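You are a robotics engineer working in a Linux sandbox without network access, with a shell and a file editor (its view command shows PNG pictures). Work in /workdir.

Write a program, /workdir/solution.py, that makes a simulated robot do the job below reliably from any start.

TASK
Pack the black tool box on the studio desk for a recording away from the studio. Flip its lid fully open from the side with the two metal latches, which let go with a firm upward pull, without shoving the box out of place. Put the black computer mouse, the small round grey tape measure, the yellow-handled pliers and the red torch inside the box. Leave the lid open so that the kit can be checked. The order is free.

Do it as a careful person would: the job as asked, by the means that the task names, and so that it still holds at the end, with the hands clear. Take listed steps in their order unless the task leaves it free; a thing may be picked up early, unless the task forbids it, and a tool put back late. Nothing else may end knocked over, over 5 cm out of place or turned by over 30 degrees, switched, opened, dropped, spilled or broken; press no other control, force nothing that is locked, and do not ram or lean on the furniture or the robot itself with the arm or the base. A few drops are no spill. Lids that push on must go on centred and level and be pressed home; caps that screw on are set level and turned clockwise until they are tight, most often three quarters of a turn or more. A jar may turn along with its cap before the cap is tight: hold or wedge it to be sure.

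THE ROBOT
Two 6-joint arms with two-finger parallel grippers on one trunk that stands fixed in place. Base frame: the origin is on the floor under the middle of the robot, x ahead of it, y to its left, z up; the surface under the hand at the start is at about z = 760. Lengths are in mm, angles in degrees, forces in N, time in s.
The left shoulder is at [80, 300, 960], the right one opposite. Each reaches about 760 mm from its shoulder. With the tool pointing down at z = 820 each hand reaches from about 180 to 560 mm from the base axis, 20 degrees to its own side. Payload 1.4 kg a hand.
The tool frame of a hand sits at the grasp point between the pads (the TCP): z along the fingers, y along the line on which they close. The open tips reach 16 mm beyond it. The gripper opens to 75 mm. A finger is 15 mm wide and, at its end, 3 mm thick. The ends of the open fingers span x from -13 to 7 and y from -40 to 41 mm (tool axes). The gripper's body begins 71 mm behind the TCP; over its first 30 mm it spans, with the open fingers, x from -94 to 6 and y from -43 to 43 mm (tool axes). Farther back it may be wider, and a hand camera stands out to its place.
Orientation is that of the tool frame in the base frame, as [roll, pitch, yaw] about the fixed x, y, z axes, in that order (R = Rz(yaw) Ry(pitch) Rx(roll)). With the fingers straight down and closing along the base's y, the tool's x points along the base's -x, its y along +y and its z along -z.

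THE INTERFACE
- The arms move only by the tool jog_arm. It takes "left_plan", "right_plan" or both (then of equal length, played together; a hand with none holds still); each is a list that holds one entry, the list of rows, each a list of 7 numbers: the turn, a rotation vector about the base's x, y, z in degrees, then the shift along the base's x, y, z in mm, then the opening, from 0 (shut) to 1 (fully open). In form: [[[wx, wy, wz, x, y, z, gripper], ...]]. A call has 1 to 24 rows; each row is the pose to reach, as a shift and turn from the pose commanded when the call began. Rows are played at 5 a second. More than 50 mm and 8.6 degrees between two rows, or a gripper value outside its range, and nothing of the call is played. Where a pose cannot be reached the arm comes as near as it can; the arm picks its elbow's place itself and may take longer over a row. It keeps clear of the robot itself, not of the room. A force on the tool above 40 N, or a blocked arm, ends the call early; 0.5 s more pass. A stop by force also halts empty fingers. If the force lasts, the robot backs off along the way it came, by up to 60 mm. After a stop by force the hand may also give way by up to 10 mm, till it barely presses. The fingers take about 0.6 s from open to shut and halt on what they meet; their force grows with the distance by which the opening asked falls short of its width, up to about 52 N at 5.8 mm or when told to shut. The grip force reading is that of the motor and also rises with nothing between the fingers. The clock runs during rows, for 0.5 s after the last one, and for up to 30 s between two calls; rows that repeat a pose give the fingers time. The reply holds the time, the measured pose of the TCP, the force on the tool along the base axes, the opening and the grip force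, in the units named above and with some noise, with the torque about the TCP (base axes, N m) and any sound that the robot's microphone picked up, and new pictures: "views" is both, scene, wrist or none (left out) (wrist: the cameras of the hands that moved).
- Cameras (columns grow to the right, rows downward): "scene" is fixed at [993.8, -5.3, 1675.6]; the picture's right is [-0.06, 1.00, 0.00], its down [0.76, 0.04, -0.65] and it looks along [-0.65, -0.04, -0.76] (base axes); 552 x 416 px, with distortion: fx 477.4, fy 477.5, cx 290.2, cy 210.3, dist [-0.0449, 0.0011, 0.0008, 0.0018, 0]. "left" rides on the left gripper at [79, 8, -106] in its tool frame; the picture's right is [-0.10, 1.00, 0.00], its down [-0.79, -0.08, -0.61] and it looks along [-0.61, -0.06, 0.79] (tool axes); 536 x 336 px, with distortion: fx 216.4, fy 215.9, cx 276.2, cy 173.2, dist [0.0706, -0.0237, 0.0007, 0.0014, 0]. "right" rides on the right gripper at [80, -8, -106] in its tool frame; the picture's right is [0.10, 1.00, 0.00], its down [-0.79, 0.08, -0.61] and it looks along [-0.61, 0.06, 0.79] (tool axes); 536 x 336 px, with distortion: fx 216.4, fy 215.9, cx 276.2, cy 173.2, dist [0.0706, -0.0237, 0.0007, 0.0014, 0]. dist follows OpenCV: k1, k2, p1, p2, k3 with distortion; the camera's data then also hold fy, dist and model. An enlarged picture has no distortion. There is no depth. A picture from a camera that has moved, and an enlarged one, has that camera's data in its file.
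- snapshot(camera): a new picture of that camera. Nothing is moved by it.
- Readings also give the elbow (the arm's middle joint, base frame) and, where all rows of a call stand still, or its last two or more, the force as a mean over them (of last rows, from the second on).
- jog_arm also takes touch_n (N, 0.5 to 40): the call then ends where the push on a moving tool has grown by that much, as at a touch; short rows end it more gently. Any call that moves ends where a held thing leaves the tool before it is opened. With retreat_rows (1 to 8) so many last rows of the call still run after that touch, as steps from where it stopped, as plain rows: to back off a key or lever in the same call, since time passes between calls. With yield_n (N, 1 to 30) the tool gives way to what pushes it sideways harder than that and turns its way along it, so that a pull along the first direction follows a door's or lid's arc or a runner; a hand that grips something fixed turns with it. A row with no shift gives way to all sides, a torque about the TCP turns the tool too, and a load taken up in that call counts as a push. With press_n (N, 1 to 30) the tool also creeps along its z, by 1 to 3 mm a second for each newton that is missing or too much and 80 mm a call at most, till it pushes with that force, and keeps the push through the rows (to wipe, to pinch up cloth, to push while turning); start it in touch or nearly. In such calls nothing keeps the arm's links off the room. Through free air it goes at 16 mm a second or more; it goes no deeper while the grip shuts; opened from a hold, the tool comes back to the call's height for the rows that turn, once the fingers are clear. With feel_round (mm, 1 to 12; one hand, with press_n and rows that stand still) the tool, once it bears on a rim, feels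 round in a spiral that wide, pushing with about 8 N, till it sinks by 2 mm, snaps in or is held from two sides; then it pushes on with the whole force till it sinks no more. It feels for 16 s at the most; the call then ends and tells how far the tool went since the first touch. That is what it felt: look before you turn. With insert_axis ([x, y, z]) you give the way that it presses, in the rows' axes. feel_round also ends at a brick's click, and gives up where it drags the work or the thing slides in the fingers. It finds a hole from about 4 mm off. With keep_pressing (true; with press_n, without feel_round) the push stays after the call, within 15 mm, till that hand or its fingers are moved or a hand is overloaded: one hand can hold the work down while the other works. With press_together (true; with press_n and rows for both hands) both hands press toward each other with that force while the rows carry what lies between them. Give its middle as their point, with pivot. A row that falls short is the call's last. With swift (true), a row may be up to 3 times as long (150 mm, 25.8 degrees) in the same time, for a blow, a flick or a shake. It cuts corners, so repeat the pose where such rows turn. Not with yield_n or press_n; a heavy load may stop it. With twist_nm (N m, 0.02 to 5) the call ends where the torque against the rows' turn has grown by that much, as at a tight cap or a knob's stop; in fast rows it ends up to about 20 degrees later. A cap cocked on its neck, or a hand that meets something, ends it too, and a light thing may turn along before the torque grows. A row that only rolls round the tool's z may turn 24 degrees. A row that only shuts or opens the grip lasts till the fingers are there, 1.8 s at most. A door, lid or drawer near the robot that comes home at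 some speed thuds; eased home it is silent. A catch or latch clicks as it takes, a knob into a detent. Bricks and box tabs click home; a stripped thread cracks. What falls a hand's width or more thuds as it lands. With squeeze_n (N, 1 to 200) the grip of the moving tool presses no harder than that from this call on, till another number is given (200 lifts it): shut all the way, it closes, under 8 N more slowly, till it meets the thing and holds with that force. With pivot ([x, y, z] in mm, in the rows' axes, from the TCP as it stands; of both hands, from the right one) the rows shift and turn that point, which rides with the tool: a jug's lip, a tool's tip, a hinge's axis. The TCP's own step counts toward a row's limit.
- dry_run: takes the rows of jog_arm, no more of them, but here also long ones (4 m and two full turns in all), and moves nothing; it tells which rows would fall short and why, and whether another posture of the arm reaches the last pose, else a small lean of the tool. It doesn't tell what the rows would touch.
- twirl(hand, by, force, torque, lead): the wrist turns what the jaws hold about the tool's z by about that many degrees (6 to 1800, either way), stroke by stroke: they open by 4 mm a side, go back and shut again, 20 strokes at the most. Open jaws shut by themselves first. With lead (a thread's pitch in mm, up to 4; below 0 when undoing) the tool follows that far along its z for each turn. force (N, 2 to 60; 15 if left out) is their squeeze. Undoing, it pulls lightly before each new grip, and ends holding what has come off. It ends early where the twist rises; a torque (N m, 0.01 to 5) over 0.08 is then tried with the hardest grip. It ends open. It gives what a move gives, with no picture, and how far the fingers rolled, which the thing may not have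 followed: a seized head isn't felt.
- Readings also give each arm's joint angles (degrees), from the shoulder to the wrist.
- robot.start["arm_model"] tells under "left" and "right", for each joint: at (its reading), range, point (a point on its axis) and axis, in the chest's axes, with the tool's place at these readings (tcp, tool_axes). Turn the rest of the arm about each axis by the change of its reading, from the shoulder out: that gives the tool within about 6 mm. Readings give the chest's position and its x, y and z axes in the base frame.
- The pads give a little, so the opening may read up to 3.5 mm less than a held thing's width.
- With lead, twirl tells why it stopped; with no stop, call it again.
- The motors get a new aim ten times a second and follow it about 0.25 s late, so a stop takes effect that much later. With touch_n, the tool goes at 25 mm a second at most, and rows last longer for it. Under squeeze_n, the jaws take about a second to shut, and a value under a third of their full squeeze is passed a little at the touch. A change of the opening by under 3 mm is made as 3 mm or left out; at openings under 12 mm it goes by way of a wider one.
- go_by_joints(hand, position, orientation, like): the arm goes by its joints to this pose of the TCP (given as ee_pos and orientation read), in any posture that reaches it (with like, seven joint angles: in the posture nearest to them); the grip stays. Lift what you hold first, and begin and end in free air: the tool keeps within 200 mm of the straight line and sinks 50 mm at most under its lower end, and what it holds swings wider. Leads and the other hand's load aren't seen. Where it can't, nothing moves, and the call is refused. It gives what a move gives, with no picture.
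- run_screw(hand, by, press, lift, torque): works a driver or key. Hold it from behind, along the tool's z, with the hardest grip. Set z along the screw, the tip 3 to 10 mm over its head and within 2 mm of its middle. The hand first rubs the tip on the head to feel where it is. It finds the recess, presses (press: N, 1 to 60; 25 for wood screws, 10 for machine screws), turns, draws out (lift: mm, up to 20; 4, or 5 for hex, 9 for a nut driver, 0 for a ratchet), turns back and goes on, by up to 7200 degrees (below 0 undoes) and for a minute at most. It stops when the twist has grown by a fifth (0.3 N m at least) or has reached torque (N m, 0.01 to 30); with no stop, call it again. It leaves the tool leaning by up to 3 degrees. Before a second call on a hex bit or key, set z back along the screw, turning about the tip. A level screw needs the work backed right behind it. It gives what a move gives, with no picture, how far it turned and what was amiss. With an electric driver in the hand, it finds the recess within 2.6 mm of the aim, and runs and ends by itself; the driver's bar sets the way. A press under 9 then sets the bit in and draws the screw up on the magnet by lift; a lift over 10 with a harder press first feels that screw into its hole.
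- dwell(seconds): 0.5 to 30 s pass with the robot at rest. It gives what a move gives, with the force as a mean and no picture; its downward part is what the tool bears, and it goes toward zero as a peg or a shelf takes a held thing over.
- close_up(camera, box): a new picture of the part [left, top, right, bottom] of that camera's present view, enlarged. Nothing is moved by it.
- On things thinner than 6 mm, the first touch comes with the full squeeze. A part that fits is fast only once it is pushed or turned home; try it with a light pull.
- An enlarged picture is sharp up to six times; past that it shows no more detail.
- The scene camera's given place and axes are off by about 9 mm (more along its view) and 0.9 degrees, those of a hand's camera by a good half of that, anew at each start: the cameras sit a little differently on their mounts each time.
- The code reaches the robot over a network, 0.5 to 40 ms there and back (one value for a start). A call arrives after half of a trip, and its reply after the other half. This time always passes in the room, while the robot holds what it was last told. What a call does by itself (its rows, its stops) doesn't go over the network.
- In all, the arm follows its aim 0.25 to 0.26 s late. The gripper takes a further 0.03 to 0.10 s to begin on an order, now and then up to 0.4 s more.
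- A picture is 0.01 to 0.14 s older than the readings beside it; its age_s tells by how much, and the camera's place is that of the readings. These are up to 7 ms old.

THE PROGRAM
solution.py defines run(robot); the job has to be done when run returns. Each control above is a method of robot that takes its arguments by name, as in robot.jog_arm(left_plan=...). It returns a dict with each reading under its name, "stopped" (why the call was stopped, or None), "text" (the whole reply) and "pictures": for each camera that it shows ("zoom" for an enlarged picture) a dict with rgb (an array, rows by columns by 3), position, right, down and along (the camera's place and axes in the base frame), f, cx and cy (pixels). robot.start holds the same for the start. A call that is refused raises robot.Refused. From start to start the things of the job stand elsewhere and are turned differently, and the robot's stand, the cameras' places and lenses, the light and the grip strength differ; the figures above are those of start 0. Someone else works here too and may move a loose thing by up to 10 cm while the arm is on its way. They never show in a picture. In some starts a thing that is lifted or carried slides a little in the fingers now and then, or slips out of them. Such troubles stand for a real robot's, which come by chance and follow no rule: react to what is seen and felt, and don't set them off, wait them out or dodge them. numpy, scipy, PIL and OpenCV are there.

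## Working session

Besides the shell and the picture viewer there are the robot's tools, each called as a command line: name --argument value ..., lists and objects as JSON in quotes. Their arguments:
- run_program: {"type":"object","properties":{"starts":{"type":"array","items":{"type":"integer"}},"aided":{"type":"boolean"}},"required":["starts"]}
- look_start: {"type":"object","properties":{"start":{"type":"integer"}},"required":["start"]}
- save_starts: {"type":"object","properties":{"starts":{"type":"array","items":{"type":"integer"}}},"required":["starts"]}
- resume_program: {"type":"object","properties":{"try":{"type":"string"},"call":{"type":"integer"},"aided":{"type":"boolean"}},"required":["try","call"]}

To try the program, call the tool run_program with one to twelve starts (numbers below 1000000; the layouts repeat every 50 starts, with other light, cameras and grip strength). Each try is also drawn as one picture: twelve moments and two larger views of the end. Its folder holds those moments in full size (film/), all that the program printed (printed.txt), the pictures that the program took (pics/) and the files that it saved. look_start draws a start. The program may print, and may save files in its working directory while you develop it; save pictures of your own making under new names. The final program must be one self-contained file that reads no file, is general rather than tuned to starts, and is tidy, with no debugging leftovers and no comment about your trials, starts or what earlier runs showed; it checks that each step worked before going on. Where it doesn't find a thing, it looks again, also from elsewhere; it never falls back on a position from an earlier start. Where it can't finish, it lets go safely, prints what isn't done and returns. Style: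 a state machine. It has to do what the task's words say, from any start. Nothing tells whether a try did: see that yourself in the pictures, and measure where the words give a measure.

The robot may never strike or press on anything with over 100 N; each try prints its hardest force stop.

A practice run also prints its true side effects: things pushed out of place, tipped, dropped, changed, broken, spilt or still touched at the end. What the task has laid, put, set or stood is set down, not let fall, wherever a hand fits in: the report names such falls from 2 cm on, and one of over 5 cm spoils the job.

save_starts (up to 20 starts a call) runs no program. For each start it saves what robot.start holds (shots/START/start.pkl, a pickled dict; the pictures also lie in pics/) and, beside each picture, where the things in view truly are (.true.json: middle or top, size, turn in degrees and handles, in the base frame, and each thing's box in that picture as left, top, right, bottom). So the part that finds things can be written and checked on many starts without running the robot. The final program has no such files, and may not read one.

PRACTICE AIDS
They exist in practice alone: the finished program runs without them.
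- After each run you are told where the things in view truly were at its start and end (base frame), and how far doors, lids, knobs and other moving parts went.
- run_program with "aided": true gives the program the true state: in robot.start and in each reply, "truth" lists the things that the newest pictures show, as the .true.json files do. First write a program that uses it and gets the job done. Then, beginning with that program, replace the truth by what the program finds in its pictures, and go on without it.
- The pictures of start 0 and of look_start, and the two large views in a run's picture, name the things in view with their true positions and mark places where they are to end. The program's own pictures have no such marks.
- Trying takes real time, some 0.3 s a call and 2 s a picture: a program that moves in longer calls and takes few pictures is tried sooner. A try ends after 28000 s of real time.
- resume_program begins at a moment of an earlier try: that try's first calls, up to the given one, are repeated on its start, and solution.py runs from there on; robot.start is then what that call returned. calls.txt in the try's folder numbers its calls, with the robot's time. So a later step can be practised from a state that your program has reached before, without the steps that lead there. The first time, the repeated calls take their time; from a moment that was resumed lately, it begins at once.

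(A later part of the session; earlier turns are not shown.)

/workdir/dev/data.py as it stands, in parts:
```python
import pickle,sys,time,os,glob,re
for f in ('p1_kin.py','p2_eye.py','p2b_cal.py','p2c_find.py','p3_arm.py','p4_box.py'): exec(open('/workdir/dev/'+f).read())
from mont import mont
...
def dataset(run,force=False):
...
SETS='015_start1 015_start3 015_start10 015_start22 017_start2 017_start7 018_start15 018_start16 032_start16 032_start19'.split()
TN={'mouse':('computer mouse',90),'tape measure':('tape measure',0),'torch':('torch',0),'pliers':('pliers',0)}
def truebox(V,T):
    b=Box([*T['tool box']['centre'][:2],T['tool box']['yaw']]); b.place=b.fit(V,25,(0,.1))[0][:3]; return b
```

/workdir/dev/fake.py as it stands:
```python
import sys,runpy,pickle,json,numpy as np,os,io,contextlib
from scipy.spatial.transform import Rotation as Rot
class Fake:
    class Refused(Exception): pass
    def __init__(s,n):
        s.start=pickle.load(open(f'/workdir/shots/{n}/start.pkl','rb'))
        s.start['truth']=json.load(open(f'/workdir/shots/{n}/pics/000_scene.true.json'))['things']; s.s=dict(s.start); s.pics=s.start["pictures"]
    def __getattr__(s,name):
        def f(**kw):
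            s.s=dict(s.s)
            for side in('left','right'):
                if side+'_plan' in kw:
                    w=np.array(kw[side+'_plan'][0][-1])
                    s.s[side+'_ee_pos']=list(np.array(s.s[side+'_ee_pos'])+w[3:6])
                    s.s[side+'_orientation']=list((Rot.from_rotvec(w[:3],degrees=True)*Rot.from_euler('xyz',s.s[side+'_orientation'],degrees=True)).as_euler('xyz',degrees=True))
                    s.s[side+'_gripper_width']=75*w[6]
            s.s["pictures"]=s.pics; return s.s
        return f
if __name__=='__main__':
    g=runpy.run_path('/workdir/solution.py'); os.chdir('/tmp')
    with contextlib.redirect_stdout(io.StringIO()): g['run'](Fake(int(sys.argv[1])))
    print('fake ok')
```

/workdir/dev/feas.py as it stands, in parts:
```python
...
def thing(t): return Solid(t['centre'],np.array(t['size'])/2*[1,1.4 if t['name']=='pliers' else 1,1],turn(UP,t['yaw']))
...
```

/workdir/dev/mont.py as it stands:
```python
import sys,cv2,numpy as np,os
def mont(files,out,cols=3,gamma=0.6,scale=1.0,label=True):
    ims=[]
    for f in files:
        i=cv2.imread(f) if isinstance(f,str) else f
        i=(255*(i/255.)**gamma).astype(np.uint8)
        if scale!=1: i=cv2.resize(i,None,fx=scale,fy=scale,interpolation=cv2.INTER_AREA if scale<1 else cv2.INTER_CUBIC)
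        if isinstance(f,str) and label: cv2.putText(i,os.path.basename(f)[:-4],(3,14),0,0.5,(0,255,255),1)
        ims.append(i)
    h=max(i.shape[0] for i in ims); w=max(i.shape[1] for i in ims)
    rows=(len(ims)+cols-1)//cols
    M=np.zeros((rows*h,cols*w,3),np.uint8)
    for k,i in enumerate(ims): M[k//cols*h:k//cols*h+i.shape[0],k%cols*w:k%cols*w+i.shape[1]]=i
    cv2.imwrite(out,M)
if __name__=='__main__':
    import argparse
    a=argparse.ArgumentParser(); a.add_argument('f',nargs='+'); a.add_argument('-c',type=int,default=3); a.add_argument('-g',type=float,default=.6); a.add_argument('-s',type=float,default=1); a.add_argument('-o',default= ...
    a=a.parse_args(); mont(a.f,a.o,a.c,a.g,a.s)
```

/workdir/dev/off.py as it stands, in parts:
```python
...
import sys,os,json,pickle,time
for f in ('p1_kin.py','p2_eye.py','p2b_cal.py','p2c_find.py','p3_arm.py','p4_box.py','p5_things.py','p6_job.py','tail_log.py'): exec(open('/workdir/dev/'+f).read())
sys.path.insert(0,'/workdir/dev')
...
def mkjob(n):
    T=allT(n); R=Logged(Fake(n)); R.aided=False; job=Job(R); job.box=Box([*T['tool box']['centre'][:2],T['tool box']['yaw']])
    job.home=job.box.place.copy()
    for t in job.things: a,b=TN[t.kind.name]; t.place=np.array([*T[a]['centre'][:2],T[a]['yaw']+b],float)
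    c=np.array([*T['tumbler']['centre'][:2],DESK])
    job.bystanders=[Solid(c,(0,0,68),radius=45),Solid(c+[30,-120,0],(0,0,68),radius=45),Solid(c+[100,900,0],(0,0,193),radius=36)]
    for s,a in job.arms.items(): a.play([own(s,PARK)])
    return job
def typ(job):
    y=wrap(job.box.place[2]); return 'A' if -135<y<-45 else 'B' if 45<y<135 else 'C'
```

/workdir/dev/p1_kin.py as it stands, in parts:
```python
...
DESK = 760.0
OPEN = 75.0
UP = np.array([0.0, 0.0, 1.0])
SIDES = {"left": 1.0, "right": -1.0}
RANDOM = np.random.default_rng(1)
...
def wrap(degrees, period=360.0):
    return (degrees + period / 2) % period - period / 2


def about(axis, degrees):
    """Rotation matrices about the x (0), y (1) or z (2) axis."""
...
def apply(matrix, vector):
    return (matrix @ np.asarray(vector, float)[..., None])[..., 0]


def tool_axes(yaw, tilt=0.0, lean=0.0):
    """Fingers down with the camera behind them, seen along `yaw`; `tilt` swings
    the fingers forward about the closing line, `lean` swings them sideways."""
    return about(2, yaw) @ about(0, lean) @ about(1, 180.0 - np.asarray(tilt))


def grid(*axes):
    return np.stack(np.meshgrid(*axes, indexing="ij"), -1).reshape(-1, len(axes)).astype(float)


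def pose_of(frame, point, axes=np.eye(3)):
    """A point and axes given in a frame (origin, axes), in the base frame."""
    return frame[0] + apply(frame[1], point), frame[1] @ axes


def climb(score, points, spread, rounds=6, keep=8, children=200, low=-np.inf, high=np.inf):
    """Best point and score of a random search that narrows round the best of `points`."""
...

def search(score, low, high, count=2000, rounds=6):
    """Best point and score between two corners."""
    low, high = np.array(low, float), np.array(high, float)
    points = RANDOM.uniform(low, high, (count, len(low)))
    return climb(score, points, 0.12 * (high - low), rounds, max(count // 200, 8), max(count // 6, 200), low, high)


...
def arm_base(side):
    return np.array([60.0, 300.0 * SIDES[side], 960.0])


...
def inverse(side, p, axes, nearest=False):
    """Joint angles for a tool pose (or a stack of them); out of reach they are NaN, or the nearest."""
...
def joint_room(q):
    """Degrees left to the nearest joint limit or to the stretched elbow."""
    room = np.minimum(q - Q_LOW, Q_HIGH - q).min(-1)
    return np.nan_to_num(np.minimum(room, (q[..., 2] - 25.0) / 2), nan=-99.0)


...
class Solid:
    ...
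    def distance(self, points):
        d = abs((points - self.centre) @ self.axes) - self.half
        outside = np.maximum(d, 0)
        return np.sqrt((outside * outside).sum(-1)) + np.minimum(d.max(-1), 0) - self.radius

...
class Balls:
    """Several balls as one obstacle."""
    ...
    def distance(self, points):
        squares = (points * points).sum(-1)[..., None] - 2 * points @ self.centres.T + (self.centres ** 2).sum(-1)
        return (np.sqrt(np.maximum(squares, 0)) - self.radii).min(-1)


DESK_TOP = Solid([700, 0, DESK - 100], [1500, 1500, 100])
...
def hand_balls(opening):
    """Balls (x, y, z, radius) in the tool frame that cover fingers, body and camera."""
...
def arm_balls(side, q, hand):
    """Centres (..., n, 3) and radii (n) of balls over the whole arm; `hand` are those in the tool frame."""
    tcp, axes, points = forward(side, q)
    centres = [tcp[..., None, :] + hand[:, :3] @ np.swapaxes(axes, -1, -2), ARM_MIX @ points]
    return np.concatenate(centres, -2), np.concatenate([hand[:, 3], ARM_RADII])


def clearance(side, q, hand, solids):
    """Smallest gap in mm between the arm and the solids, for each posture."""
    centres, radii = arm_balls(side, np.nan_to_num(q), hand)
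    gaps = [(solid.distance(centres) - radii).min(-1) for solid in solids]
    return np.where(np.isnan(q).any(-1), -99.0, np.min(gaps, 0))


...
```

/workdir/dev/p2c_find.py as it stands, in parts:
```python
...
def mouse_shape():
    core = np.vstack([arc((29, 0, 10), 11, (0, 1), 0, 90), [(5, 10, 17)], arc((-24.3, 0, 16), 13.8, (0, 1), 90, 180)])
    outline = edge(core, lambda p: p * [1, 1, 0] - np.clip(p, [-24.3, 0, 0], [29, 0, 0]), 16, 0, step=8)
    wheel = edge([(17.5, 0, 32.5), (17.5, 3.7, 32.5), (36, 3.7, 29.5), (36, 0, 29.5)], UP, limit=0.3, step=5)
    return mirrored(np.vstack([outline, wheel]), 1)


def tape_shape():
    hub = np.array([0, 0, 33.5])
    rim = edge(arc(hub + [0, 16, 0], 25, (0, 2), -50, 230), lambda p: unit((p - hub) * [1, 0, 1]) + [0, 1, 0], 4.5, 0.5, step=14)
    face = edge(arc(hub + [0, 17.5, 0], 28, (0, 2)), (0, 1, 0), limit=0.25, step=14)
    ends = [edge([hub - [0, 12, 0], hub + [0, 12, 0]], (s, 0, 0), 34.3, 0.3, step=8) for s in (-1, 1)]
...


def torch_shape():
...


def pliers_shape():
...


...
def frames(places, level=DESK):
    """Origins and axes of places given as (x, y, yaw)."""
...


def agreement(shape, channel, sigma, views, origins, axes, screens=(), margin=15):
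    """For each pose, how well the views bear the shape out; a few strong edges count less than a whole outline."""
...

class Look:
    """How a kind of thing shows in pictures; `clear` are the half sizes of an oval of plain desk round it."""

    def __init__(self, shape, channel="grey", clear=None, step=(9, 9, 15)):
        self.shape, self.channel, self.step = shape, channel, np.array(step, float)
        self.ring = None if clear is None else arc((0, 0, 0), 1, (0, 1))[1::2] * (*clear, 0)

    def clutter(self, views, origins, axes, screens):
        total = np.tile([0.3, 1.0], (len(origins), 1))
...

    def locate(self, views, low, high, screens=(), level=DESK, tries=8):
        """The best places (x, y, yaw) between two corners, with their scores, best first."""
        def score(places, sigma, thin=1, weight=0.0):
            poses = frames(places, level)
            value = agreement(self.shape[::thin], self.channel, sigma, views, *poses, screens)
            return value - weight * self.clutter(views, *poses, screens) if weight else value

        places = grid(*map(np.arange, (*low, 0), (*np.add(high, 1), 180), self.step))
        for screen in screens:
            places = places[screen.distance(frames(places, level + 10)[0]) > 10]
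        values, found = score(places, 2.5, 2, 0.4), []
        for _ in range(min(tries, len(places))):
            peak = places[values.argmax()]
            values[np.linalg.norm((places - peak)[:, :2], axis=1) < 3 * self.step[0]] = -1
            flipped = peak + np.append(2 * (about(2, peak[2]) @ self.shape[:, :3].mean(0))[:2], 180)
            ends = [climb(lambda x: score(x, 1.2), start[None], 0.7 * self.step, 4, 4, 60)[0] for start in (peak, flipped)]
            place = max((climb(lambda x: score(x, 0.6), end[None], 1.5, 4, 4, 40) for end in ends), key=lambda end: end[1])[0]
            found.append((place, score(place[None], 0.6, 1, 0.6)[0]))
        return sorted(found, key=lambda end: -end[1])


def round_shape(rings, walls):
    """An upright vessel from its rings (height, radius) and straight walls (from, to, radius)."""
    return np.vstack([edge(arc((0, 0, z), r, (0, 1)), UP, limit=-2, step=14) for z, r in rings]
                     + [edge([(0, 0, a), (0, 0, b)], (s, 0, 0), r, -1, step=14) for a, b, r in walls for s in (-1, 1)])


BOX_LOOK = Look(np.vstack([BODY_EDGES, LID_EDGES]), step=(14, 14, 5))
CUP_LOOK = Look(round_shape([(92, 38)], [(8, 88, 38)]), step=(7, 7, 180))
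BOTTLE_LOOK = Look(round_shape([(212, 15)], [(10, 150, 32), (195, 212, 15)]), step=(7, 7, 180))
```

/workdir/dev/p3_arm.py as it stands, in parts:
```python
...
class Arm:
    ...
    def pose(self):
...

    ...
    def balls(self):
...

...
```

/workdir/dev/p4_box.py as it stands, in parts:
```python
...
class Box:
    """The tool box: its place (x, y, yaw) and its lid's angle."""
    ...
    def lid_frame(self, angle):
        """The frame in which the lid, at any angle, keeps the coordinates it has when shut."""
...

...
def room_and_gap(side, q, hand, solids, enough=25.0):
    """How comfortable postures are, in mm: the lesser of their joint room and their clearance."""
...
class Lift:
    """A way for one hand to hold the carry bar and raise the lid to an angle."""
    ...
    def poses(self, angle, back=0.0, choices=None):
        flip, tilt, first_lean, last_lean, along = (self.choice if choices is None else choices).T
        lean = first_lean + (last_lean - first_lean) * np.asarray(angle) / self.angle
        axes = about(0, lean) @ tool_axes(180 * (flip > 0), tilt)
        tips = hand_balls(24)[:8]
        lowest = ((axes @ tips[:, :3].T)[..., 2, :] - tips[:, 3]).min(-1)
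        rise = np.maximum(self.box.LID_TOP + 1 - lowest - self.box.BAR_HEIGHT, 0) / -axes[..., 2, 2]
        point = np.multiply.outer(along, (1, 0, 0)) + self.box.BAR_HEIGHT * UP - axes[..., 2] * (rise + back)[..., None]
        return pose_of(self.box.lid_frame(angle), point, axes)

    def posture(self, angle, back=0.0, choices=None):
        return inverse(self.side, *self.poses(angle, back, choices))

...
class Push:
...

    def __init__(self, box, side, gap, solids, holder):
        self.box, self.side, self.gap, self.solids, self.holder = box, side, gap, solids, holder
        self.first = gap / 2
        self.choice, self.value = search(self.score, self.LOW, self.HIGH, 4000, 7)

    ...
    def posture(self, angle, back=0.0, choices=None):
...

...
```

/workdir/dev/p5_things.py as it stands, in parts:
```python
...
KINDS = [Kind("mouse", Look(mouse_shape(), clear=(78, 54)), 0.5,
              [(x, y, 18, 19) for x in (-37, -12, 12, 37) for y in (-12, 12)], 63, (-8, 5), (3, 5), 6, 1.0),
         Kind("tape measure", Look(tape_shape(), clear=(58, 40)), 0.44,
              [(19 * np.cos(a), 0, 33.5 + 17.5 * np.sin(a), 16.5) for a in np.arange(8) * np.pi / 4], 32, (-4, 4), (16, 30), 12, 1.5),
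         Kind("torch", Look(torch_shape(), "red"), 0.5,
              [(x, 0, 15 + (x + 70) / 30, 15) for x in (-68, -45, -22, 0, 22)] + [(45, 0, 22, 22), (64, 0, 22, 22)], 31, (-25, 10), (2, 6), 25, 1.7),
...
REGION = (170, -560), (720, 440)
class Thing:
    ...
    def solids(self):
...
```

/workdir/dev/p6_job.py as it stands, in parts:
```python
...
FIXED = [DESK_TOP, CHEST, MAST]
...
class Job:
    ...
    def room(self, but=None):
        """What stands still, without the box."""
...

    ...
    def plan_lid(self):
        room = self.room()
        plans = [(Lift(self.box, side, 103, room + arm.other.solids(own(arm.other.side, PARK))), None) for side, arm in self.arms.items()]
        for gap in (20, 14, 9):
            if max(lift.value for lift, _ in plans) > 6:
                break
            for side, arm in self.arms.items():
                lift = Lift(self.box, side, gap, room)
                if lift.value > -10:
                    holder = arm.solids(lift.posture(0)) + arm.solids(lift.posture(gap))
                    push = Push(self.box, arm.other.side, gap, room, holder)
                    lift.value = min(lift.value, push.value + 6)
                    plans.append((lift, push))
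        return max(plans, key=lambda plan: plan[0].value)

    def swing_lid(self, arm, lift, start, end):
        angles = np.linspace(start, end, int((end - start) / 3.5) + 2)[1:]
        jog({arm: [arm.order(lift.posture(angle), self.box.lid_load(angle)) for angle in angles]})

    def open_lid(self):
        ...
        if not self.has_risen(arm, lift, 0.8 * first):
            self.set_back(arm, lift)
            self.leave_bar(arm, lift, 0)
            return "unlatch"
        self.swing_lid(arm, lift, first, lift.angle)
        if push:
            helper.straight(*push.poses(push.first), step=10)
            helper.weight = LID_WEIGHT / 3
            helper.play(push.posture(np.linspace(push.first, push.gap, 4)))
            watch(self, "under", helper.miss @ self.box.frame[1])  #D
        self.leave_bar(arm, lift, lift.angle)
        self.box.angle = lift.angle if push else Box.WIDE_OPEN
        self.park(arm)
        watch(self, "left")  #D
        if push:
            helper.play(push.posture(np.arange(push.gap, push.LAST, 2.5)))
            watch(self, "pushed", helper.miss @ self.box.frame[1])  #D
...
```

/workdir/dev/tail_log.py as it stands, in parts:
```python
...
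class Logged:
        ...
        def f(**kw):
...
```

```bash
cd /workdir/dev; export OMP_NUM_THREADS=1 OPENBLAS_NUM_THREADS=1; python3 - <<'E'
s=open('p1_kin.py').read()
s=s.replace('''def search(score''','''def polish(score, points, spread, rounds=4, children=30):
    """Let each of several points climb to its own nearest peak; returns them and their scores."""
    for i in range(rounds):
        noise = RANDOM.normal(size=(len(points), children, points.shape[1])) * np.multiply(spread, 0.65 ** i)
        trials = points[:, None] + noise * (np.arange(children) > 0)[:, None]
        values = score(trials.reshape(-1, points.shape[1])).reshape(len(points), children)
        points = trials[np.arange(len(points)), values.argmax(1)]
    return points, values.max(1)


def search(score''')
open('p1_kin.py','w').write(s)
s=open('p2c_find.py').read()
a=s.index('    def locate('); b=s.index('def round_shape')
s=s[:a]+'''    def score(self, views, places, sigma, screens=(), level=DESK, tidy=0.6):
        poses = frames(places, level)
        value = agreement(self.shape[::1 + (sigma > 2)], self.channel, sigma, views, *poses, screens)
        return value - tidy * self.clutter(views, *poses, screens) if tidy else value

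    def refine(self, views, places, screens=(), level=DESK, keep=8):
        """The best distinct places (x, y, yaw) near the given ones or their reverses, with their scores, best first."""
        shift = 2 * apply(about(2, places[:, 2]), self.shape[:, :3].mean(0))
        places = np.vstack([places, places + shift * (1, 1, 0) + (0, 0, 180)])
        for sigma, spread, count in ((1.2, 0.6 * self.step, 3 * keep), (0.6, 2.0, keep)):
            places = polish(lambda x: self.score(views, x, sigma, screens, level, 0), places, spread, 5, 40)[0]
            values = self.score(views, places, sigma, screens, level)
            best = np.argsort(-values)[:count] if sigma > 1 else peaks(places, values, 40, count)
            places, values = places[best], values[best]
        return list(zip(places, values))

    def locate(self, views, low, high, screens=(), level=DESK, tries=60):
        """The best places between two corners that lie outside the screens."""
        places = grid(*map(np.arange, (*low, 0), (*np.add(high, 1), 180), self.step))
        for screen in screens:
            places = places[screen.distance(frames(places, level + 10)[0]) > 10]
        if not len(places):
            return [(np.zeros(3), -1.0)]
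        values = self.score(views, places, 2.5, screens, level, 0.4)
        return self.refine(views, places[peaks(places, values, 3 * self.step[0], tries)], screens, level)


'''+s[b:]
s=s.replace('''class Look:''','''def peaks(places, values, apart, count):
    """Indices of the best places that lie apart from each other."""
    found, left = [], np.argsort(-values)
    while len(left) and len(found) < count:
        found.append(left[0])
        left = left[np.linalg.norm(places[left, :2] - places[left[0], :2], axis=1) > apart]
    return found


class Look:''')
open('p2c_find.py','w').write(s)
E
cat > t41.py <<'E'
exec(open('/workdir/dev/data.py').read()); exec(open('/workdir/dev/p5_things.py').read())
for run in SETS[int(sys.argv[1])::2]:
    V,W,T,c=dataset(run); t=time.time(); r=BOX_LOOK.locate(V,(330,-250),(760,350),tries=6); box=truebox(V,T); o=run[4:]+' box %.2f %s %.0fs'%(r[0][1],wrap(r[0][0]-box.place,180),time.time()-t)
    off=box.place[:2]-T['tool box']['centre'][:2]
    for k in KINDS:
        tp=np.array([*T[TN[k.name][0]]['centre'][:2],T[TN[k.name][0]]['yaw']+TN[k.name][1]]); t=time.time()
        r=k.look.locate(V,*REGION,box.solids()); d=r[0][0]-tp; d[2]=wrap(d[2]); d[:2]-=off
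        o+=' | %s %.2f %.2f %s %.0fs'%(k.name[:4],r[0][1],r[1][1] if len(r)>1 else 0,d.round().astype(int),time.time()-t)
    o+='\n      '
    for look,n in ((CUP_LOOK,'cup'),(BOTTLE_LOOK,'bot')):
        r=look.locate(V,(200,-700),(800,700),box.solids(),tries=16); o+=n+' '+' '.join('%.2f(%d,%d)'%(s,*p[:2]) for p,s in r[:5])+' '
    print(o,flush=True)
E
(python3 t41.py 0 > /tmp/a.txt 2>&1 &  python3 t41.py 1 > /tmp/b.txt 2>&1; wait); cat /tmp/a.txt /tmp/b.txt
```

```text
start1 box 0.62 [ 0.2 -0.2 -0.1] 8s | mous 0.55 0.43 [-14   0  -4] 4s | tape 0.53 0.41 [ 3  2 -3] 4s | torc 0.80 0.31 [0 3 0] 3s | plie 0.76 0.61 [-9 10  0] 3s
      cup 0.61(599,-625) 0.56(583,-514) 0.45(715,384) 0.37(202,-351) 0.34(629,242) bot 0.62(699,374) 0.38(742,208) 0.36(699,219) 0.36(640,234) 0.36(244,298) 
start10 box 0.65 [ 0.4 -0.2  0.1] 9s | mous 0.54 0.40 [ -4   2 -10] 4s | tape 0.62 0.31 [1 1 1] 5s | torc 0.66 0.34 [-1  3 -1] 3s | plie 0.74 0.48 [3 5 0] 3s
      cup 0.63(584,-571) 0.49(569,-459) 0.43(215,-242) 0.36(213,-316) 0.34(741,-149) bot 0.42(621,703) 0.41(682,431) 0.38(636,317) 0.35(230,397) 0.35(537,656) 
start2 box 0.65 [0.8 0.1 0.1] 7s | mous 0.61 0.43 [9 5 2] 4s | tape 0.60 0.39 [   0   -2 -177] 5s | torc 0.77 0.34 [ 7 -4  2] 3s | plie 0.81 0.58 [20 -1  2] 3s
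      cup 0.63(542,-445) 0.62(563,-558) 0.48(640,449) 0.33(527,-510) 0.31(360,450) bot 0.48(616,444) 0.40(630,383) 0.30(442,695) 0.27(391,0) 0.26(565,-60) 
start15 box 0.56 [-0.2  0.2  0. ] 7s | mous 0.64 0.46 [-4  1  2] 4s | tape 0.52 0.32 [ -2   2 179] 5s | torc 0.77 0.29 [-4  4  0] 3s | plie 0.80 0.65 [-15   7   0] 4s
      cup 0.63(543,-530) 0.63(526,-415) 0.47(642,487) 0.40(678,420) 0.29(522,362) bot 0.55(641,482) 0.39(695,314) 0.38(556,335) 0.36(609,-135) 0.33(478,717) 
start16 box 0.60 [ 0.7 -0.4  0.1] 7s | mous 0.59 0.44 [ 7  3 -3] 4s | tape 0.64 0.33 [ 0 -7  1] 5s | torc 0.81 0.36 [ 4 -7  2] 3s | plie 0.77 0.56 [  4 -13   1] 4s
      cup 0.69(547,-444) 0.61(568,-558) 0.41(528,-507) 0.38(629,453) 0.36(608,304) bot 0.62(625,454) 0.43(810,374) 0.37(542,-533) 0.31(783,514) 0.30(388,169) 
start3 box 0.69 [ 0.2 -0.3  0. ] 9s | mous 0.56 0.43 [-11  -1  -3] 4s | tape 0.59 0.35 [-1  3 -2] 4s | torc 0.69 0.29 [-3  5 -1] 3s | plie 0.75 0.55 [-16   3  -1] 3s
      cup 0.63(526,-368) 0.60(540,-481) 0.39(609,422) 0.33(632,511) 0.33(663,71) bot 0.50(644,525) 0.34(595,426) 0.32(748,638) 0.32(515,-363) 0.32(489,-441) 
start22 box 0.66 [ 0. -0.  0.] 9s | mous 0.56 0.42 [-2 -2  8] 4s | tape 0.48 0.33 [3 0 1] 5s | torc 0.74 0.34 [0 2 0] 3s | plie 0.75 0.58 [-9  6  0] 3s
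      cup 0.59(594,-571) 0.45(811,-138) 0.45(574,-454) 0.43(245,307) 0.43(670,427) bot 0.63(691,439) 0.42(234,305) 0.34(310,404) 0.30(338,639) 0.29(325,-94) 
start7 box 0.61 [-0.3  0.4 -0. ] 8s | mous 0.56 0.42 [-6 -2  9] 4s | tape 0.61 0.32 [  3   5 179] 5s | torc 0.79 0.36 [-2  5  0] 3s | plie 0.73 0.46 [-4  8 -1] 3s
      cup 0.60(525,-514) 0.59(541,-630) 0.46(651,386) 0.35(518,-591) 0.35(653,600) bot 0.66(642,382) 0.34(754,557) 0.34(198,296) 0.33(662,221) 0.31(497,704) 
start16 box 0.59 [ 0.8  0.2 -0.2] 8s | mous 0.59 0.42 [ 6  1 -3] 4s | tape 0.62 0.36 [-1 -7  1] 5s | torc 0.79 0.35 [ 3 -6  2] 3s | plie 0.77 0.56 [  3 -13   1] 3s
      cup 0.68(548,-446) 0.59(569,-560) 0.40(626,459) 0.36(574,504) 0.36(531,-510) bot 0.62(629,455) 0.36(548,-540) 0.31(791,515) 0.29(390,223) 0.26(707,588) 
start19 box 0.60 [-0.7  0.4  0.1] 8s | mous 0.64 0.42 [-2  1 -6] 5s | tape 0.65 0.37 [3 3 0] 5s | torc 0.72 0.49 [-2  1  0] 3s | plie 0.79 0.62 [ 2 -3  0] 3s
      cup 0.64(478,-464) 0.55(600,442) 0.53(496,-578) 0.41(727,282) 0.40(409,-497) bot 0.65(590,435) 0.48(792,627) 0.46(539,479) 0.42(652,298) 0.37(758,512) 
```

```bash
cd /workdir/dev
python3 - <<'E'
s=open('p1_kin.py').read()
s=s.replace('''def clearance(side, q, hand, solids):
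    """Smallest gap in mm between the arm and the solids, for each posture."""
    centres, radii = arm_balls(side, np.nan_to_num(q), hand)
    gaps = [(solid.distance(centres) - radii).min(-1) for solid in solids]
    return np.where(np.isnan(q).any(-1), -99.0, np.min(gaps, 0))
''','''def gap(centres, radii, solids):
    return np.min([(solid.distance(centres) - radii).min(-1) for solid in solids], 0)


def clearance(side, q, hand, solids):
    """Smallest gap in mm between the arm and the solids, for each posture."""
    return np.where(np.isnan(q).any(-1), -99.0, gap(*arm_balls(side, np.nan_to_num(q), hand), solids))


def straddle(point, axes, opening, floor):
    """How far back along the fingers the TCP must stay from a point for their tips to clear a floor."""
    tips = hand_balls(opening)[:8]
    lowest = (axes[..., 2, :] @ tips[:, :3].T - tips[:, 3]).min(-1)
    return np.maximum(floor - lowest - point[..., 2], 0) / np.maximum(-axes[..., 2, 2], 0.1)
''')
open('p1_kin.py','w').write(s)
s=open('p4_box.py').read()
a=s.index('        tips = hand_balls(24)[:8]'); b=s.index('    def posture(self, angle, back=0.0, choices=None):')
s=s[:a]+'''        point = np.multiply.outer(along, (1, 0, 0)) + self.box.BAR_HEIGHT * UP
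        back = back + straddle(point, axes, 24, self.box.LID_TOP + 1)
        return pose_of(self.box.lid_frame(angle), point - axes[..., 2] * back[..., None], axes)

'''+s[b:]
s=s.replace("self.gap","self.wedge").replace("def __init__(self, box, side, gap, solids, holder)","def __init__(self, box, side, wedge, solids, holder)").replace("= box, side, gap, solids, holder","= box, side, wedge, solids, holder").replace("self.first = gap / 2","self.first = wedge / 2")
open('p4_box.py','w').write(s)
s=open('p6_job.py').read()
s=s.replace("push.gap","push.wedge").replace("for gap in (20, 14, 9)","for angle in (20, 14, 9)").replace("Lift(self.box, side, gap, room)","Lift(self.box, side, angle, room)").replace("lift.posture(gap)","lift.posture(angle)").replace("arm.other.side, gap, room","arm.other.side, angle, room")
open('p6_job.py','w').write(s)
E
cat > p5_things.py <<'E'


# -------------------------------------------------------------- the things

class Kind:
    """A kind of thing: its look, the score that shows it is there, its bulk and how it is gripped.

    The grip is `width` wide, at `height`, within `along` of the middle, and may lean sideways by `lean`.
    """

    def __init__(self, name, look, sure, balls, width, height, along, lean, weight):
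        self.name, self.look, self.sure, self.balls = name, look, sure, np.array(balls, float)
        self.width, self.height, self.along, self.lean, self.weight = width, height, along, lean, weight
        self.opening = min(width + 26, OPEN)


PLIERS = Kind("pliers", Look(pliers_shape(), "yellow"), 0.63,
              [(x, y, 8, 8) for x in (-78, -50, -22, 6) for y in (-20, 20)] + [(x, 0, 8, 8) for x in (35, 58, 80)],
              46, 8, (-12, 8), 4, 2.0)
TORCH = Kind("torch", Look(torch_shape(), "red"), 0.5,
             [(x, 0, 15 + (x + 70) / 30, 15) for x in (-68, -45, -22, 0, 22)] + [(45, 0, 22, 22), (64, 0, 22, 22)],
             31, 17, (-22, 14), 30, 1.7)
MOUSE = Kind("mouse", Look(mouse_shape(), clear=(78, 54)), 0.5,
             [(x, y, 19, 19) for x in (-37, -12, 12, 37) for y in (-12, 12)], 63, 17, (-10, 6), 8, 1.0)
TAPE = Kind("tape measure", Look(tape_shape(), clear=(58, 40)), 0.44,
            [(19 * np.cos(a), 0, 33.5 + 17 * np.sin(a), 16.5) for a in np.arange(8) * np.pi / 4], 32, 36, (-4, 4), 12, 1.5)
KINDS = [PLIERS, TORCH, MOUSE, TAPE]
REGION = (170, -560), (720, 440)


class Thing:
    """A thing of the kit and where it is thought to be."""

    def __init__(self, kind):
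        self.kind, self.place, self.packed = kind, None, False

    @property
    def frame(self):
        return np.append(self.place[:2], DESK + self.packed * Box.FLOOR), about(2, self.place[2])

    def solids(self):
        return [Balls(pose_of(self.frame, self.kind.balls[:, :3])[0], self.kind.balls[:, 3] + 1)]


def backed(tcp, axes, back, up=0.0):
    """A pose drawn back along the fingers and raised."""
    return tcp - axes[..., 2] * np.asarray(back)[..., None] + up * UP, axes


def worst(count, checks, enough=18.0):
    """The least of several margins in mm; a check is made only on the rows that the earlier ones left some hope."""
    value = np.full(count, enough)
    for i, check in enumerate(checks):
        rows = np.flatnonzero(value > -12)
        if len(rows):
            value[rows] = np.minimum(value[rows], check(rows))
        value[value <= -12] -= 8
    return value


class Move:
    """A way for one hand to take a thing and to set it down elsewhere.

    Its first choices are the grip: which way round, tilt, lean, place along the thing, and the height to look from.
    """

    WAY_OUT = ((0, 0), (25, 0), (25, 45))

    def __init__(self, thing, side, solids):
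        self.thing, self.kind, self.side, self.solids = thing, thing.kind, side, solids
        self.low = (-1, -50, -self.kind.lean, self.kind.along[0], 35)
        self.high = (1, 62, self.kind.lean, self.kind.along[1], 90)
        self.choice, self.value = None, -np.inf

    def grip(self, choices):
        """TCP and tool axes in the thing's frame."""
        flip, tilt, lean, along = choices.T[:4]
        axes = tool_axes(180 * (flip > 0), tilt, lean)
        point = np.multiply.outer(along, (1, 0, 0)) + self.kind.height * UP
        return backed(point, axes, straddle(point, axes, self.kind.width + 8, 1.5))

    def load(self, choices):
        """Centres of the held thing's balls in the tool frame."""
        tcp, axes = self.grip(choices)
        return (self.kind.balls[:, :3] - tcp[..., None, :]) @ axes

    def strain(self, choices):
        _, tilt, lean, along, hover = choices.T[:5]
        low, high = self.kind.along
        return ((tilt - 5) / 22) ** 2 + 4 * (lean / self.kind.lean) ** 2 + 8 * ((along - (low + high) / 2) / (high - low)) ** 2 + (90 - hover) / 20

    def margin(self, tcp, axes, opening, solids):
        """The arm's comfort at poses; the fingertips may come closer to things than the rest."""
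        q, hand = inverse(self.side, tcp, axes), hand_balls(opening)
        value = room_and_gap(self.side, q, hand[12:], solids)
        tips = tcp[:, None] + hand[:12, :3] @ np.swapaxes(axes, 1, 2)
        return np.minimum(value, gap(tips, hand[:12, 3], [solid for solid in solids if solid is not DESK_TOP]) + 5)

    def pick_checks(self, frame, choices, solids):
        tcp, axes = pose_of(frame, *self.grip(choices))
        backs = (0 * choices[..., 4], choices[..., 4], choices[..., 4] / 2)
        return [lambda rows, pose=backed(tcp, axes, back): self.margin(pose[0][rows], pose[1][rows], self.kind.opening, solids)
                for back in backs]

    def place_checks(self, tcp, axes, load, solids):
        def check(rows, back, up):
            at, turned = backed(tcp[rows], axes[rows], back, up)
            centres = at[:, None] + load[rows] @ np.swapaxes(turned, 1, 2)
            hard = [solid for solid in solids if isinstance(solid, Solid) and solid is not DESK_TOP]
            return np.minimum(self.margin(at, turned, self.kind.width + 14, solids), gap(centres, self.kind.balls[:, 3], hard) + 5)

        return [functools.partial(check, back=back, up=up) for back, up in self.WAY_OUT]

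    def seek(self, low, high, count, picks):
        """Search all choices, starting from the grips that `picks` likes."""
        low, high = np.array(self.low + low, float), np.array(self.high + high, float)
        points = RANDOM.uniform(low, high, (count, len(low)))
        values = picks(points[:1500]) - self.strain(points[:1500]) / 2
        if values.max() > -14:
            good = np.argsort(-values)[:min((values > values.max() - 10).sum(), 200)]
            points[:, :5] = points[RANDOM.choice(good, count), :5]
            self.choice, self.value = climb(self.score, points, 0.1 * (high - low), 12, 24, 500, low, high)


class Packing(Move):
    """Into the open box; its further choices are the hand's place there, its yaw, tilt and lean, and a height to spare."""

    WAY_OUT = ((0, 0), (25, 120), (25, 60), (25, 0))

    def __init__(self, thing, side, solids, box, packed, anywhere=False):
        super().__init__(thing, side, solids + box.solids(hollow=True))
        self.box, self.packed, self.anywhere = box, packed, anywhere
        self.seek((-175, -80, -190, -45, -50, -15), (175, 80, 190, 60, 50, 40), 14000,
                  lambda x: worst(len(x), [] if anywhere else self.pick_checks(thing.frame, x, self.solids)))

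    def target(self, choices):
        """The hand's pose at which the thing just touches the box's floor or what lies there, and its fall from there."""
        x, y, yaw, tilt, lean, spare = choices.T[5:]
        axes, radii = tool_axes(yaw, tilt, lean), self.kind.balls[:, 3]
        tcp = pose_of(self.box.frame, np.stack([x, y, 0 * x], -1))[0]
        centres = tcp[..., None, :] + self.load(choices) @ np.swapaxes(axes, -1, -2)
        floor = DESK + self.box.FLOOR
        rise = np.maximum((floor + radii - centres[..., 2]).max(-1), straddle(tcp, axes, self.kind.width + 8, floor) * -axes[..., 2, 2])
        for other in self.packed:
            offsets = other.centres - centres[..., None, :]
            spare_square = (radii[:, None] + other.radii) ** 2 - (offsets[..., :2] ** 2).sum(-1)
            rise = np.maximum(rise, np.where(spare_square > 0, offsets[..., 2] + np.sqrt(abs(spare_square)), 0).max((-1, -2)))
        rise = rise + np.maximum(spare, 0)
        return tcp + rise[..., None] * UP, axes, centres[..., 2].mean(-1) + rise - floor - self.kind.balls[:, 2].mean()

    def score(self, choices):
        tcp, axes, fall = self.target(choices)
        load, (origin, turned) = self.load(choices), self.box.frame
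        inside = abs((tcp[:, None] + load @ np.swapaxes(axes, 1, 2) - origin) @ turned)[..., :2]
        checks = [lambda rows: (self.box.INSIDE - inside - self.kind.balls[:, 3:]).min((1, 2)) + 8,
                  lambda rows: 3 * joint_room(inverse(self.side, tcp[rows], axes[rows]))]
        checks += self.place_checks(tcp, axes, load, self.solids)
        checks += [] if self.anywhere else self.pick_checks(self.thing.frame, choices, self.solids)
        if self.kind is TAPE:
            fall = fall + np.interp(abs(choices[:, 9] - choices[:, 2]), (10, 25), (0, 17))
        cost = np.interp(fall, (0, 15, 36, 46, 200), (0, 3, 12, 26, 400))
        depth = 0.012 * abs(tcp[:, 1] - arm_base(self.side)[1])
        return worst(len(choices), checks) - self.strain(choices) - cost + depth


class Staging(Move):
    """To a spot on the desk from which a packing move can take it; its further choices are that place."""

    def __init__(self, thing, side, solids, packing):
        super().__init__(thing, side, solids)
        self.packing = packing
        self.seek((235, -420, -190), (600, 300, 190), 9000, lambda x: worst(len(x), self.pick_checks(thing.frame, x, solids)))

    def spot(self, choices):
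        return np.concatenate([choices[..., 5:7], DESK + 0 * choices[..., 7:]], -1), about(2, choices[..., 7])

    def target(self, choices):
        return (*pose_of(self.spot(choices), *self.grip(choices)), 0.0)

    def score(self, choices):
        (origin, turned), packing = self.spot(choices), self.packing
        centres = origin[:, None] + self.kind.balls[:, :3] @ np.swapaxes(turned, 1, 2)
        others = [solid for solid in packing.solids + self.solids if solid is not DESK_TOP]
        checks = [lambda rows: gap(centres, self.kind.balls[:, 3], others) - 8]
        checks += packing.pick_checks((origin, turned), np.tile(packing.choice, (len(choices), 1)), packing.solids)
        checks += self.place_checks(*self.target(choices)[:2], self.load(choices), self.solids)
        checks += self.pick_checks(self.thing.frame, choices, self.solids)
        return worst(len(choices), checks) - self.strain(choices) - 0.008 * np.linalg.norm(choices[:, 5:7] - self.thing.place[:2], axis=1)
E
cat > t42.py <<'E'
from off import *
for n in map(int,sys.argv[1:]):
    job=mkjob(n); job.box.angle=105; o='%2d %s '%(n,typ(job)); t0=time.time()
    for th in job.things:
        packed=[s for t in job.things if t.packed for s in t.solids()]
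        P=[Packing(th,s,job.room(th),job.box,packed) for s in SIDES]; p=max(P,key=lambda p:p.value); tag=''
        if p.value<8:
            q=max([Packing(th,s,job.room(th),job.box,packed,True) for s in SIDES],key=lambda p:p.value)
            if q.value>p.value+4: tag='(%d)'%max(p.value,-99); p=q
        tcp,ax,fall=p.target(p.choice); g=p.grip(p.choice); O=ax@g[1].T; org=tcp-O@g[0]
        th.place=np.array([*org[:2],np.degrees(np.arctan2(O[1,0],O[0,0]))]); th.packed=True
        o+='| %s %s%3d%-5s f%2d '%(th.kind.name[:2],p.side[0],p.value,tag,fall)
    print(o,'%.0fs'%(time.time()-t0),flush=True)
E
export OMP_NUM_THREADS=1 OPENBLAS_NUM_THREADS=1; (python3 t42.py 0 16 22 4 25 > /tmp/a.txt 2>&1 &  python3 t42.py 19 15 7 10 37 > /tmp/b.txt 2>&1; wait); cat /tmp/a.txt /tmp/b.txt
```

```text
 0 A | pl r 20      f12 | to l 20      f 0 | mo r 10      f30 | ta l 20      f 0  17s
16 A | pl r 20      f 5 | to l 18      f 4 | mo r 16      f14 | ta r 21      f 0  20s
22 C | pl r 20      f 1 | to l 19      f 4 | mo r 15      f15 | ta l 21      f 0  16s
 4 A | pl r 21      f 0 | to r 20      f 1 | mo r 18      f15 | ta l 22(0)   f 0  21s
25 A | pl l 20(-99) f 4 | to r 19      f 7 | mo r 17      f14 | ta l 19      f 0  16s
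19 B | pl r 18      f 2 | to r 14      f23 | mo r  9      f22 | ta r 15(-4)  f19  15s
15 B | pl r 16      f14 | to r 11      f25 | mo r  6      f20 | ta r 13(0)   f26  19s
 7 B | pl r -7      f18 | to r -9      f23 | mo r-10      f35 | ta r -2      f35  18s
10 B | pl l-11(-16) f 8 | to r-13      f 5 | mo l-10(-78) f14 | ta l-10      f 0  12s
37 B | pl l 19(-14) f 0 | to l 18      f 3 | mo l 11(-12) f24 | ta l 13      f 9  13s
```

```bash
cd /workdir/dev; cat > t43.py <<'E'
from off import *
# best hand pose inside the open box: lowest TCP height over the floor with margins
for n in map(int,sys.argv[1:]):
    job=mkjob(n); box=job.box; box.angle=105; S=FIXED+job.bystanders+box.solids(True); o='%2d %s %s '%(n,typ(job),box.place.round())
    for side in SIDES:
        def sc(x,parts=False):
            tcp=pose_of(box.frame,np.c_[x[:,:2],x[:,2]+4])[0]; ax=tool_axes(*x[:,3:].T); q=inverse(side,tcp,ax)
            m=room_and_gap(side,q,hand_balls(50),S[1:],8)
            return m if parts else 3*m-x[:,2]*.5
        for lim in (60,25):
            x,v=max((search(sc,(-165,-65,18,-190,-45,-lim),(165,65,130,190,70,lim),20000,10) for _ in range(2)),key=lambda r:r[1])
            q=inverse(side,pose_of(box.frame,x[:3]+[0,0,4])[0],tool_axes(*x[3:]))
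            o+='| %s %s m%d '%(side[0],x.round().astype(int),sc(x[None],True)[0])
    print(o,flush=True)
E
export OMP_NUM_THREADS=1 OPENBLAS_NUM_THREADS=1; (python3 t43.py 3 5 7 10 13 15 19 20 21 23 24 28 > /tmp/a.txt 2>&1 &  python3 t43.py 32 33 34 37 38 39 41 42 46 48 49 > /tmp/b.txt 2>&1; wait); cat /tmp/a.txt /tmp/b.txt | sed 's/  */ /g'
```

```text
 3 B [498. 205. 92.] | l [ 10 -15 18 100 -5 -10] m8 | l [-14 24 18 89 -10 -3] m8 | r [-22 -43 18 83 62 -1] m8 | r [-49 -1 18 -65 -18 21] m8 
 5 B [487. 219. 88.] | l [ 64 -10 18 73 18 -13] m8 | l [ 2 -39 18 -103 1 18] m8 | r [-11 15 18 72 55 18] m8 | r [-26 -49 18 67 59 -7] m8 
 7 B [574. -3. 89.] | l [129 12 67 -88 40 2] m8 | l [129 24 66 -91 39 0] m7 | r [-108 -13 54 88 49 -1] m7 | r [-108 -34 58 89 49 -8] m8 
10 B [643. 82. 99.] | l [ 98 36 72 -83 59 -1] m8 | l [ 98 -20 73 -81 58 15] m8 | r [-155 62 18 72 70 46] m-3 | r [-133 16 95 81 57 -11] m7 
13 B [596. 89. 84.] | l [ 149 43 91 -103 11 6] m8 | l [165 40 91 -90 15 6] m8 | r [-133 19 28 85 29 -3] m7 | r [-138 5 28 84 26 -6] m7 
15 B [550. 112. 82.] | l [117 34 60 -91 13 0] m8 | l [112 29 60 -99 16 1] m8 | r [-24 18 18 62 49 22] m8 | r [-10 7 18 74 59 25] m8 
19 B [532. 90. 79.] | l [ 118 34 52 -103 13 0] m8 | l [117 33 52 75 15 0] m8 | r [ 0 -40 18 84 59 -11] m8 | r [-4 7 18 90 57 4] m8 
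20 B [598. 170. 88.] | l [123 38 83 -88 14 7] m7 | l [99 39 83 83 15 -6] m8 | r [-128 -9 39 87 33 -20] m7 | r [-125 19 39 87 35 -12] m7 
21 B [630. 37. 88.] | l [121 30 95 -84 59 6] m8 | l [135 39 92 -84 51 2] m8 | r [-107 -10 60 87 50 -14] m8 | r [-105 17 60 88 52 -5] m7 
23 B [555. 164. 87.] | l [109 25 51 87 14 -2] m7 | l [114 36 51 -82 16 -1] m8 | r [-28 -25 18 68 60 9] m8 | r [-35 -8 18 60 53 22] m8 
24 B [599. 129. 90.] | l [157 38 81 -87 14 6] m8 | l [155 39 81 -85 15 6] m7 | r [-120 -21 45 90 39 -18] m8 | r [-120 -29 47 88 39 -20] m8 
28 B [648. 78. 80.] | l [165 62 18 126 -45 -60] m-4 | l [159 61 18 118 -45 -6] m-6 | r [-127 19 36 78 34 -7] m7 | r [-127 19 35 79 34 -7] m8 
32 B [559. 54. 89.] | l [150 33 57 -93 19 0] m8 | l [153 36 57 -91 17 -1] m8 | r [-127 -7 33 89 34 2] m8 | r [-130 -45 33 91 31 -9] m8 
33 B [501. 179. 97.] | l [ 65 -15 18 94 12 -5] m8 | l [ 42 -4 18 -57 18 5] m8 | r [-136 5 28 96 27 -4] m8 | r [-136 4 27 98 27 -3] m8 
34 B [546. 180. 94.] | l [155 15 21 -90 11 -2] m7 | l [154 11 21 -86 11 -1] m8 | r [-127 30 33 92 34 -2] m7 | r [-125 11 35 92 35 -7] m7 
37 B [540. 105. 115.] | l [ 23 -17 18 -82 17 14] m8 | l [ -3 9 18 -62 46 -7] m8 | r [-165 65 18 -10 35 60] m-6 | r [-165 61 18 -99 -38 10] m-6 
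38 B [547. 138. 89.] | l [130 35 41 -93 16 0] m8 | l [140 35 40 -86 17 0] m8 | r [-51 -13 19 -63 -17 25] m7 | r [-54 -21 18 -73 -18 21] m8 
39 B [630. 84. 87.] | l [150 18 105 -81 52 9] m8 | l [144 28 103 -83 54 8] m8 | r [-118 -18 47 88 41 -18] m8 | r [-113 19 48 86 44 -5] m7 
41 B [558. 133. 120.] | l [ -3 28 18 -50 49 -15] m8 | l [ 22 -5 18 -70 32 11] m8 | r [-165 62 18 -105 -45 60] m-4 | r [-162 61 18 -97 -42 8] m-6 
42 B [560. 172. 82.] | l [ 58 28 62 -90 16 1] m8 | l [44 32 62 73 14 0] m7 | r [-25 -14 18 51 57 18] m8 | r [-20 -16 18 86 61 -9] m8 
46 B [530. 210. 103.] | l [ 77 14 18 104 13 -1] m8 | l [84 19 18 95 15 2] m8 | r [-107 8 58 103 50 -13] m7 | r [-108 -16 62 102 50 -22] m8 
48 B [556. 101. 65.] | l [-26 40 78 51 14 -5] m8 | l [-32 39 78 53 16 -5] m8 | r [ 15 -15 18 47 55 4] m8 | r [-23 1 18 61 41 -13] m8 
49 B [569. 96. 97.] | l [124 -13 40 -81 36 2] m7 | l [125 -4 38 -83 35 0] m8 | r [-104 -37 64 92 53 -14] m7 | r [-103 -27 65 94 54 -11] m8 
```

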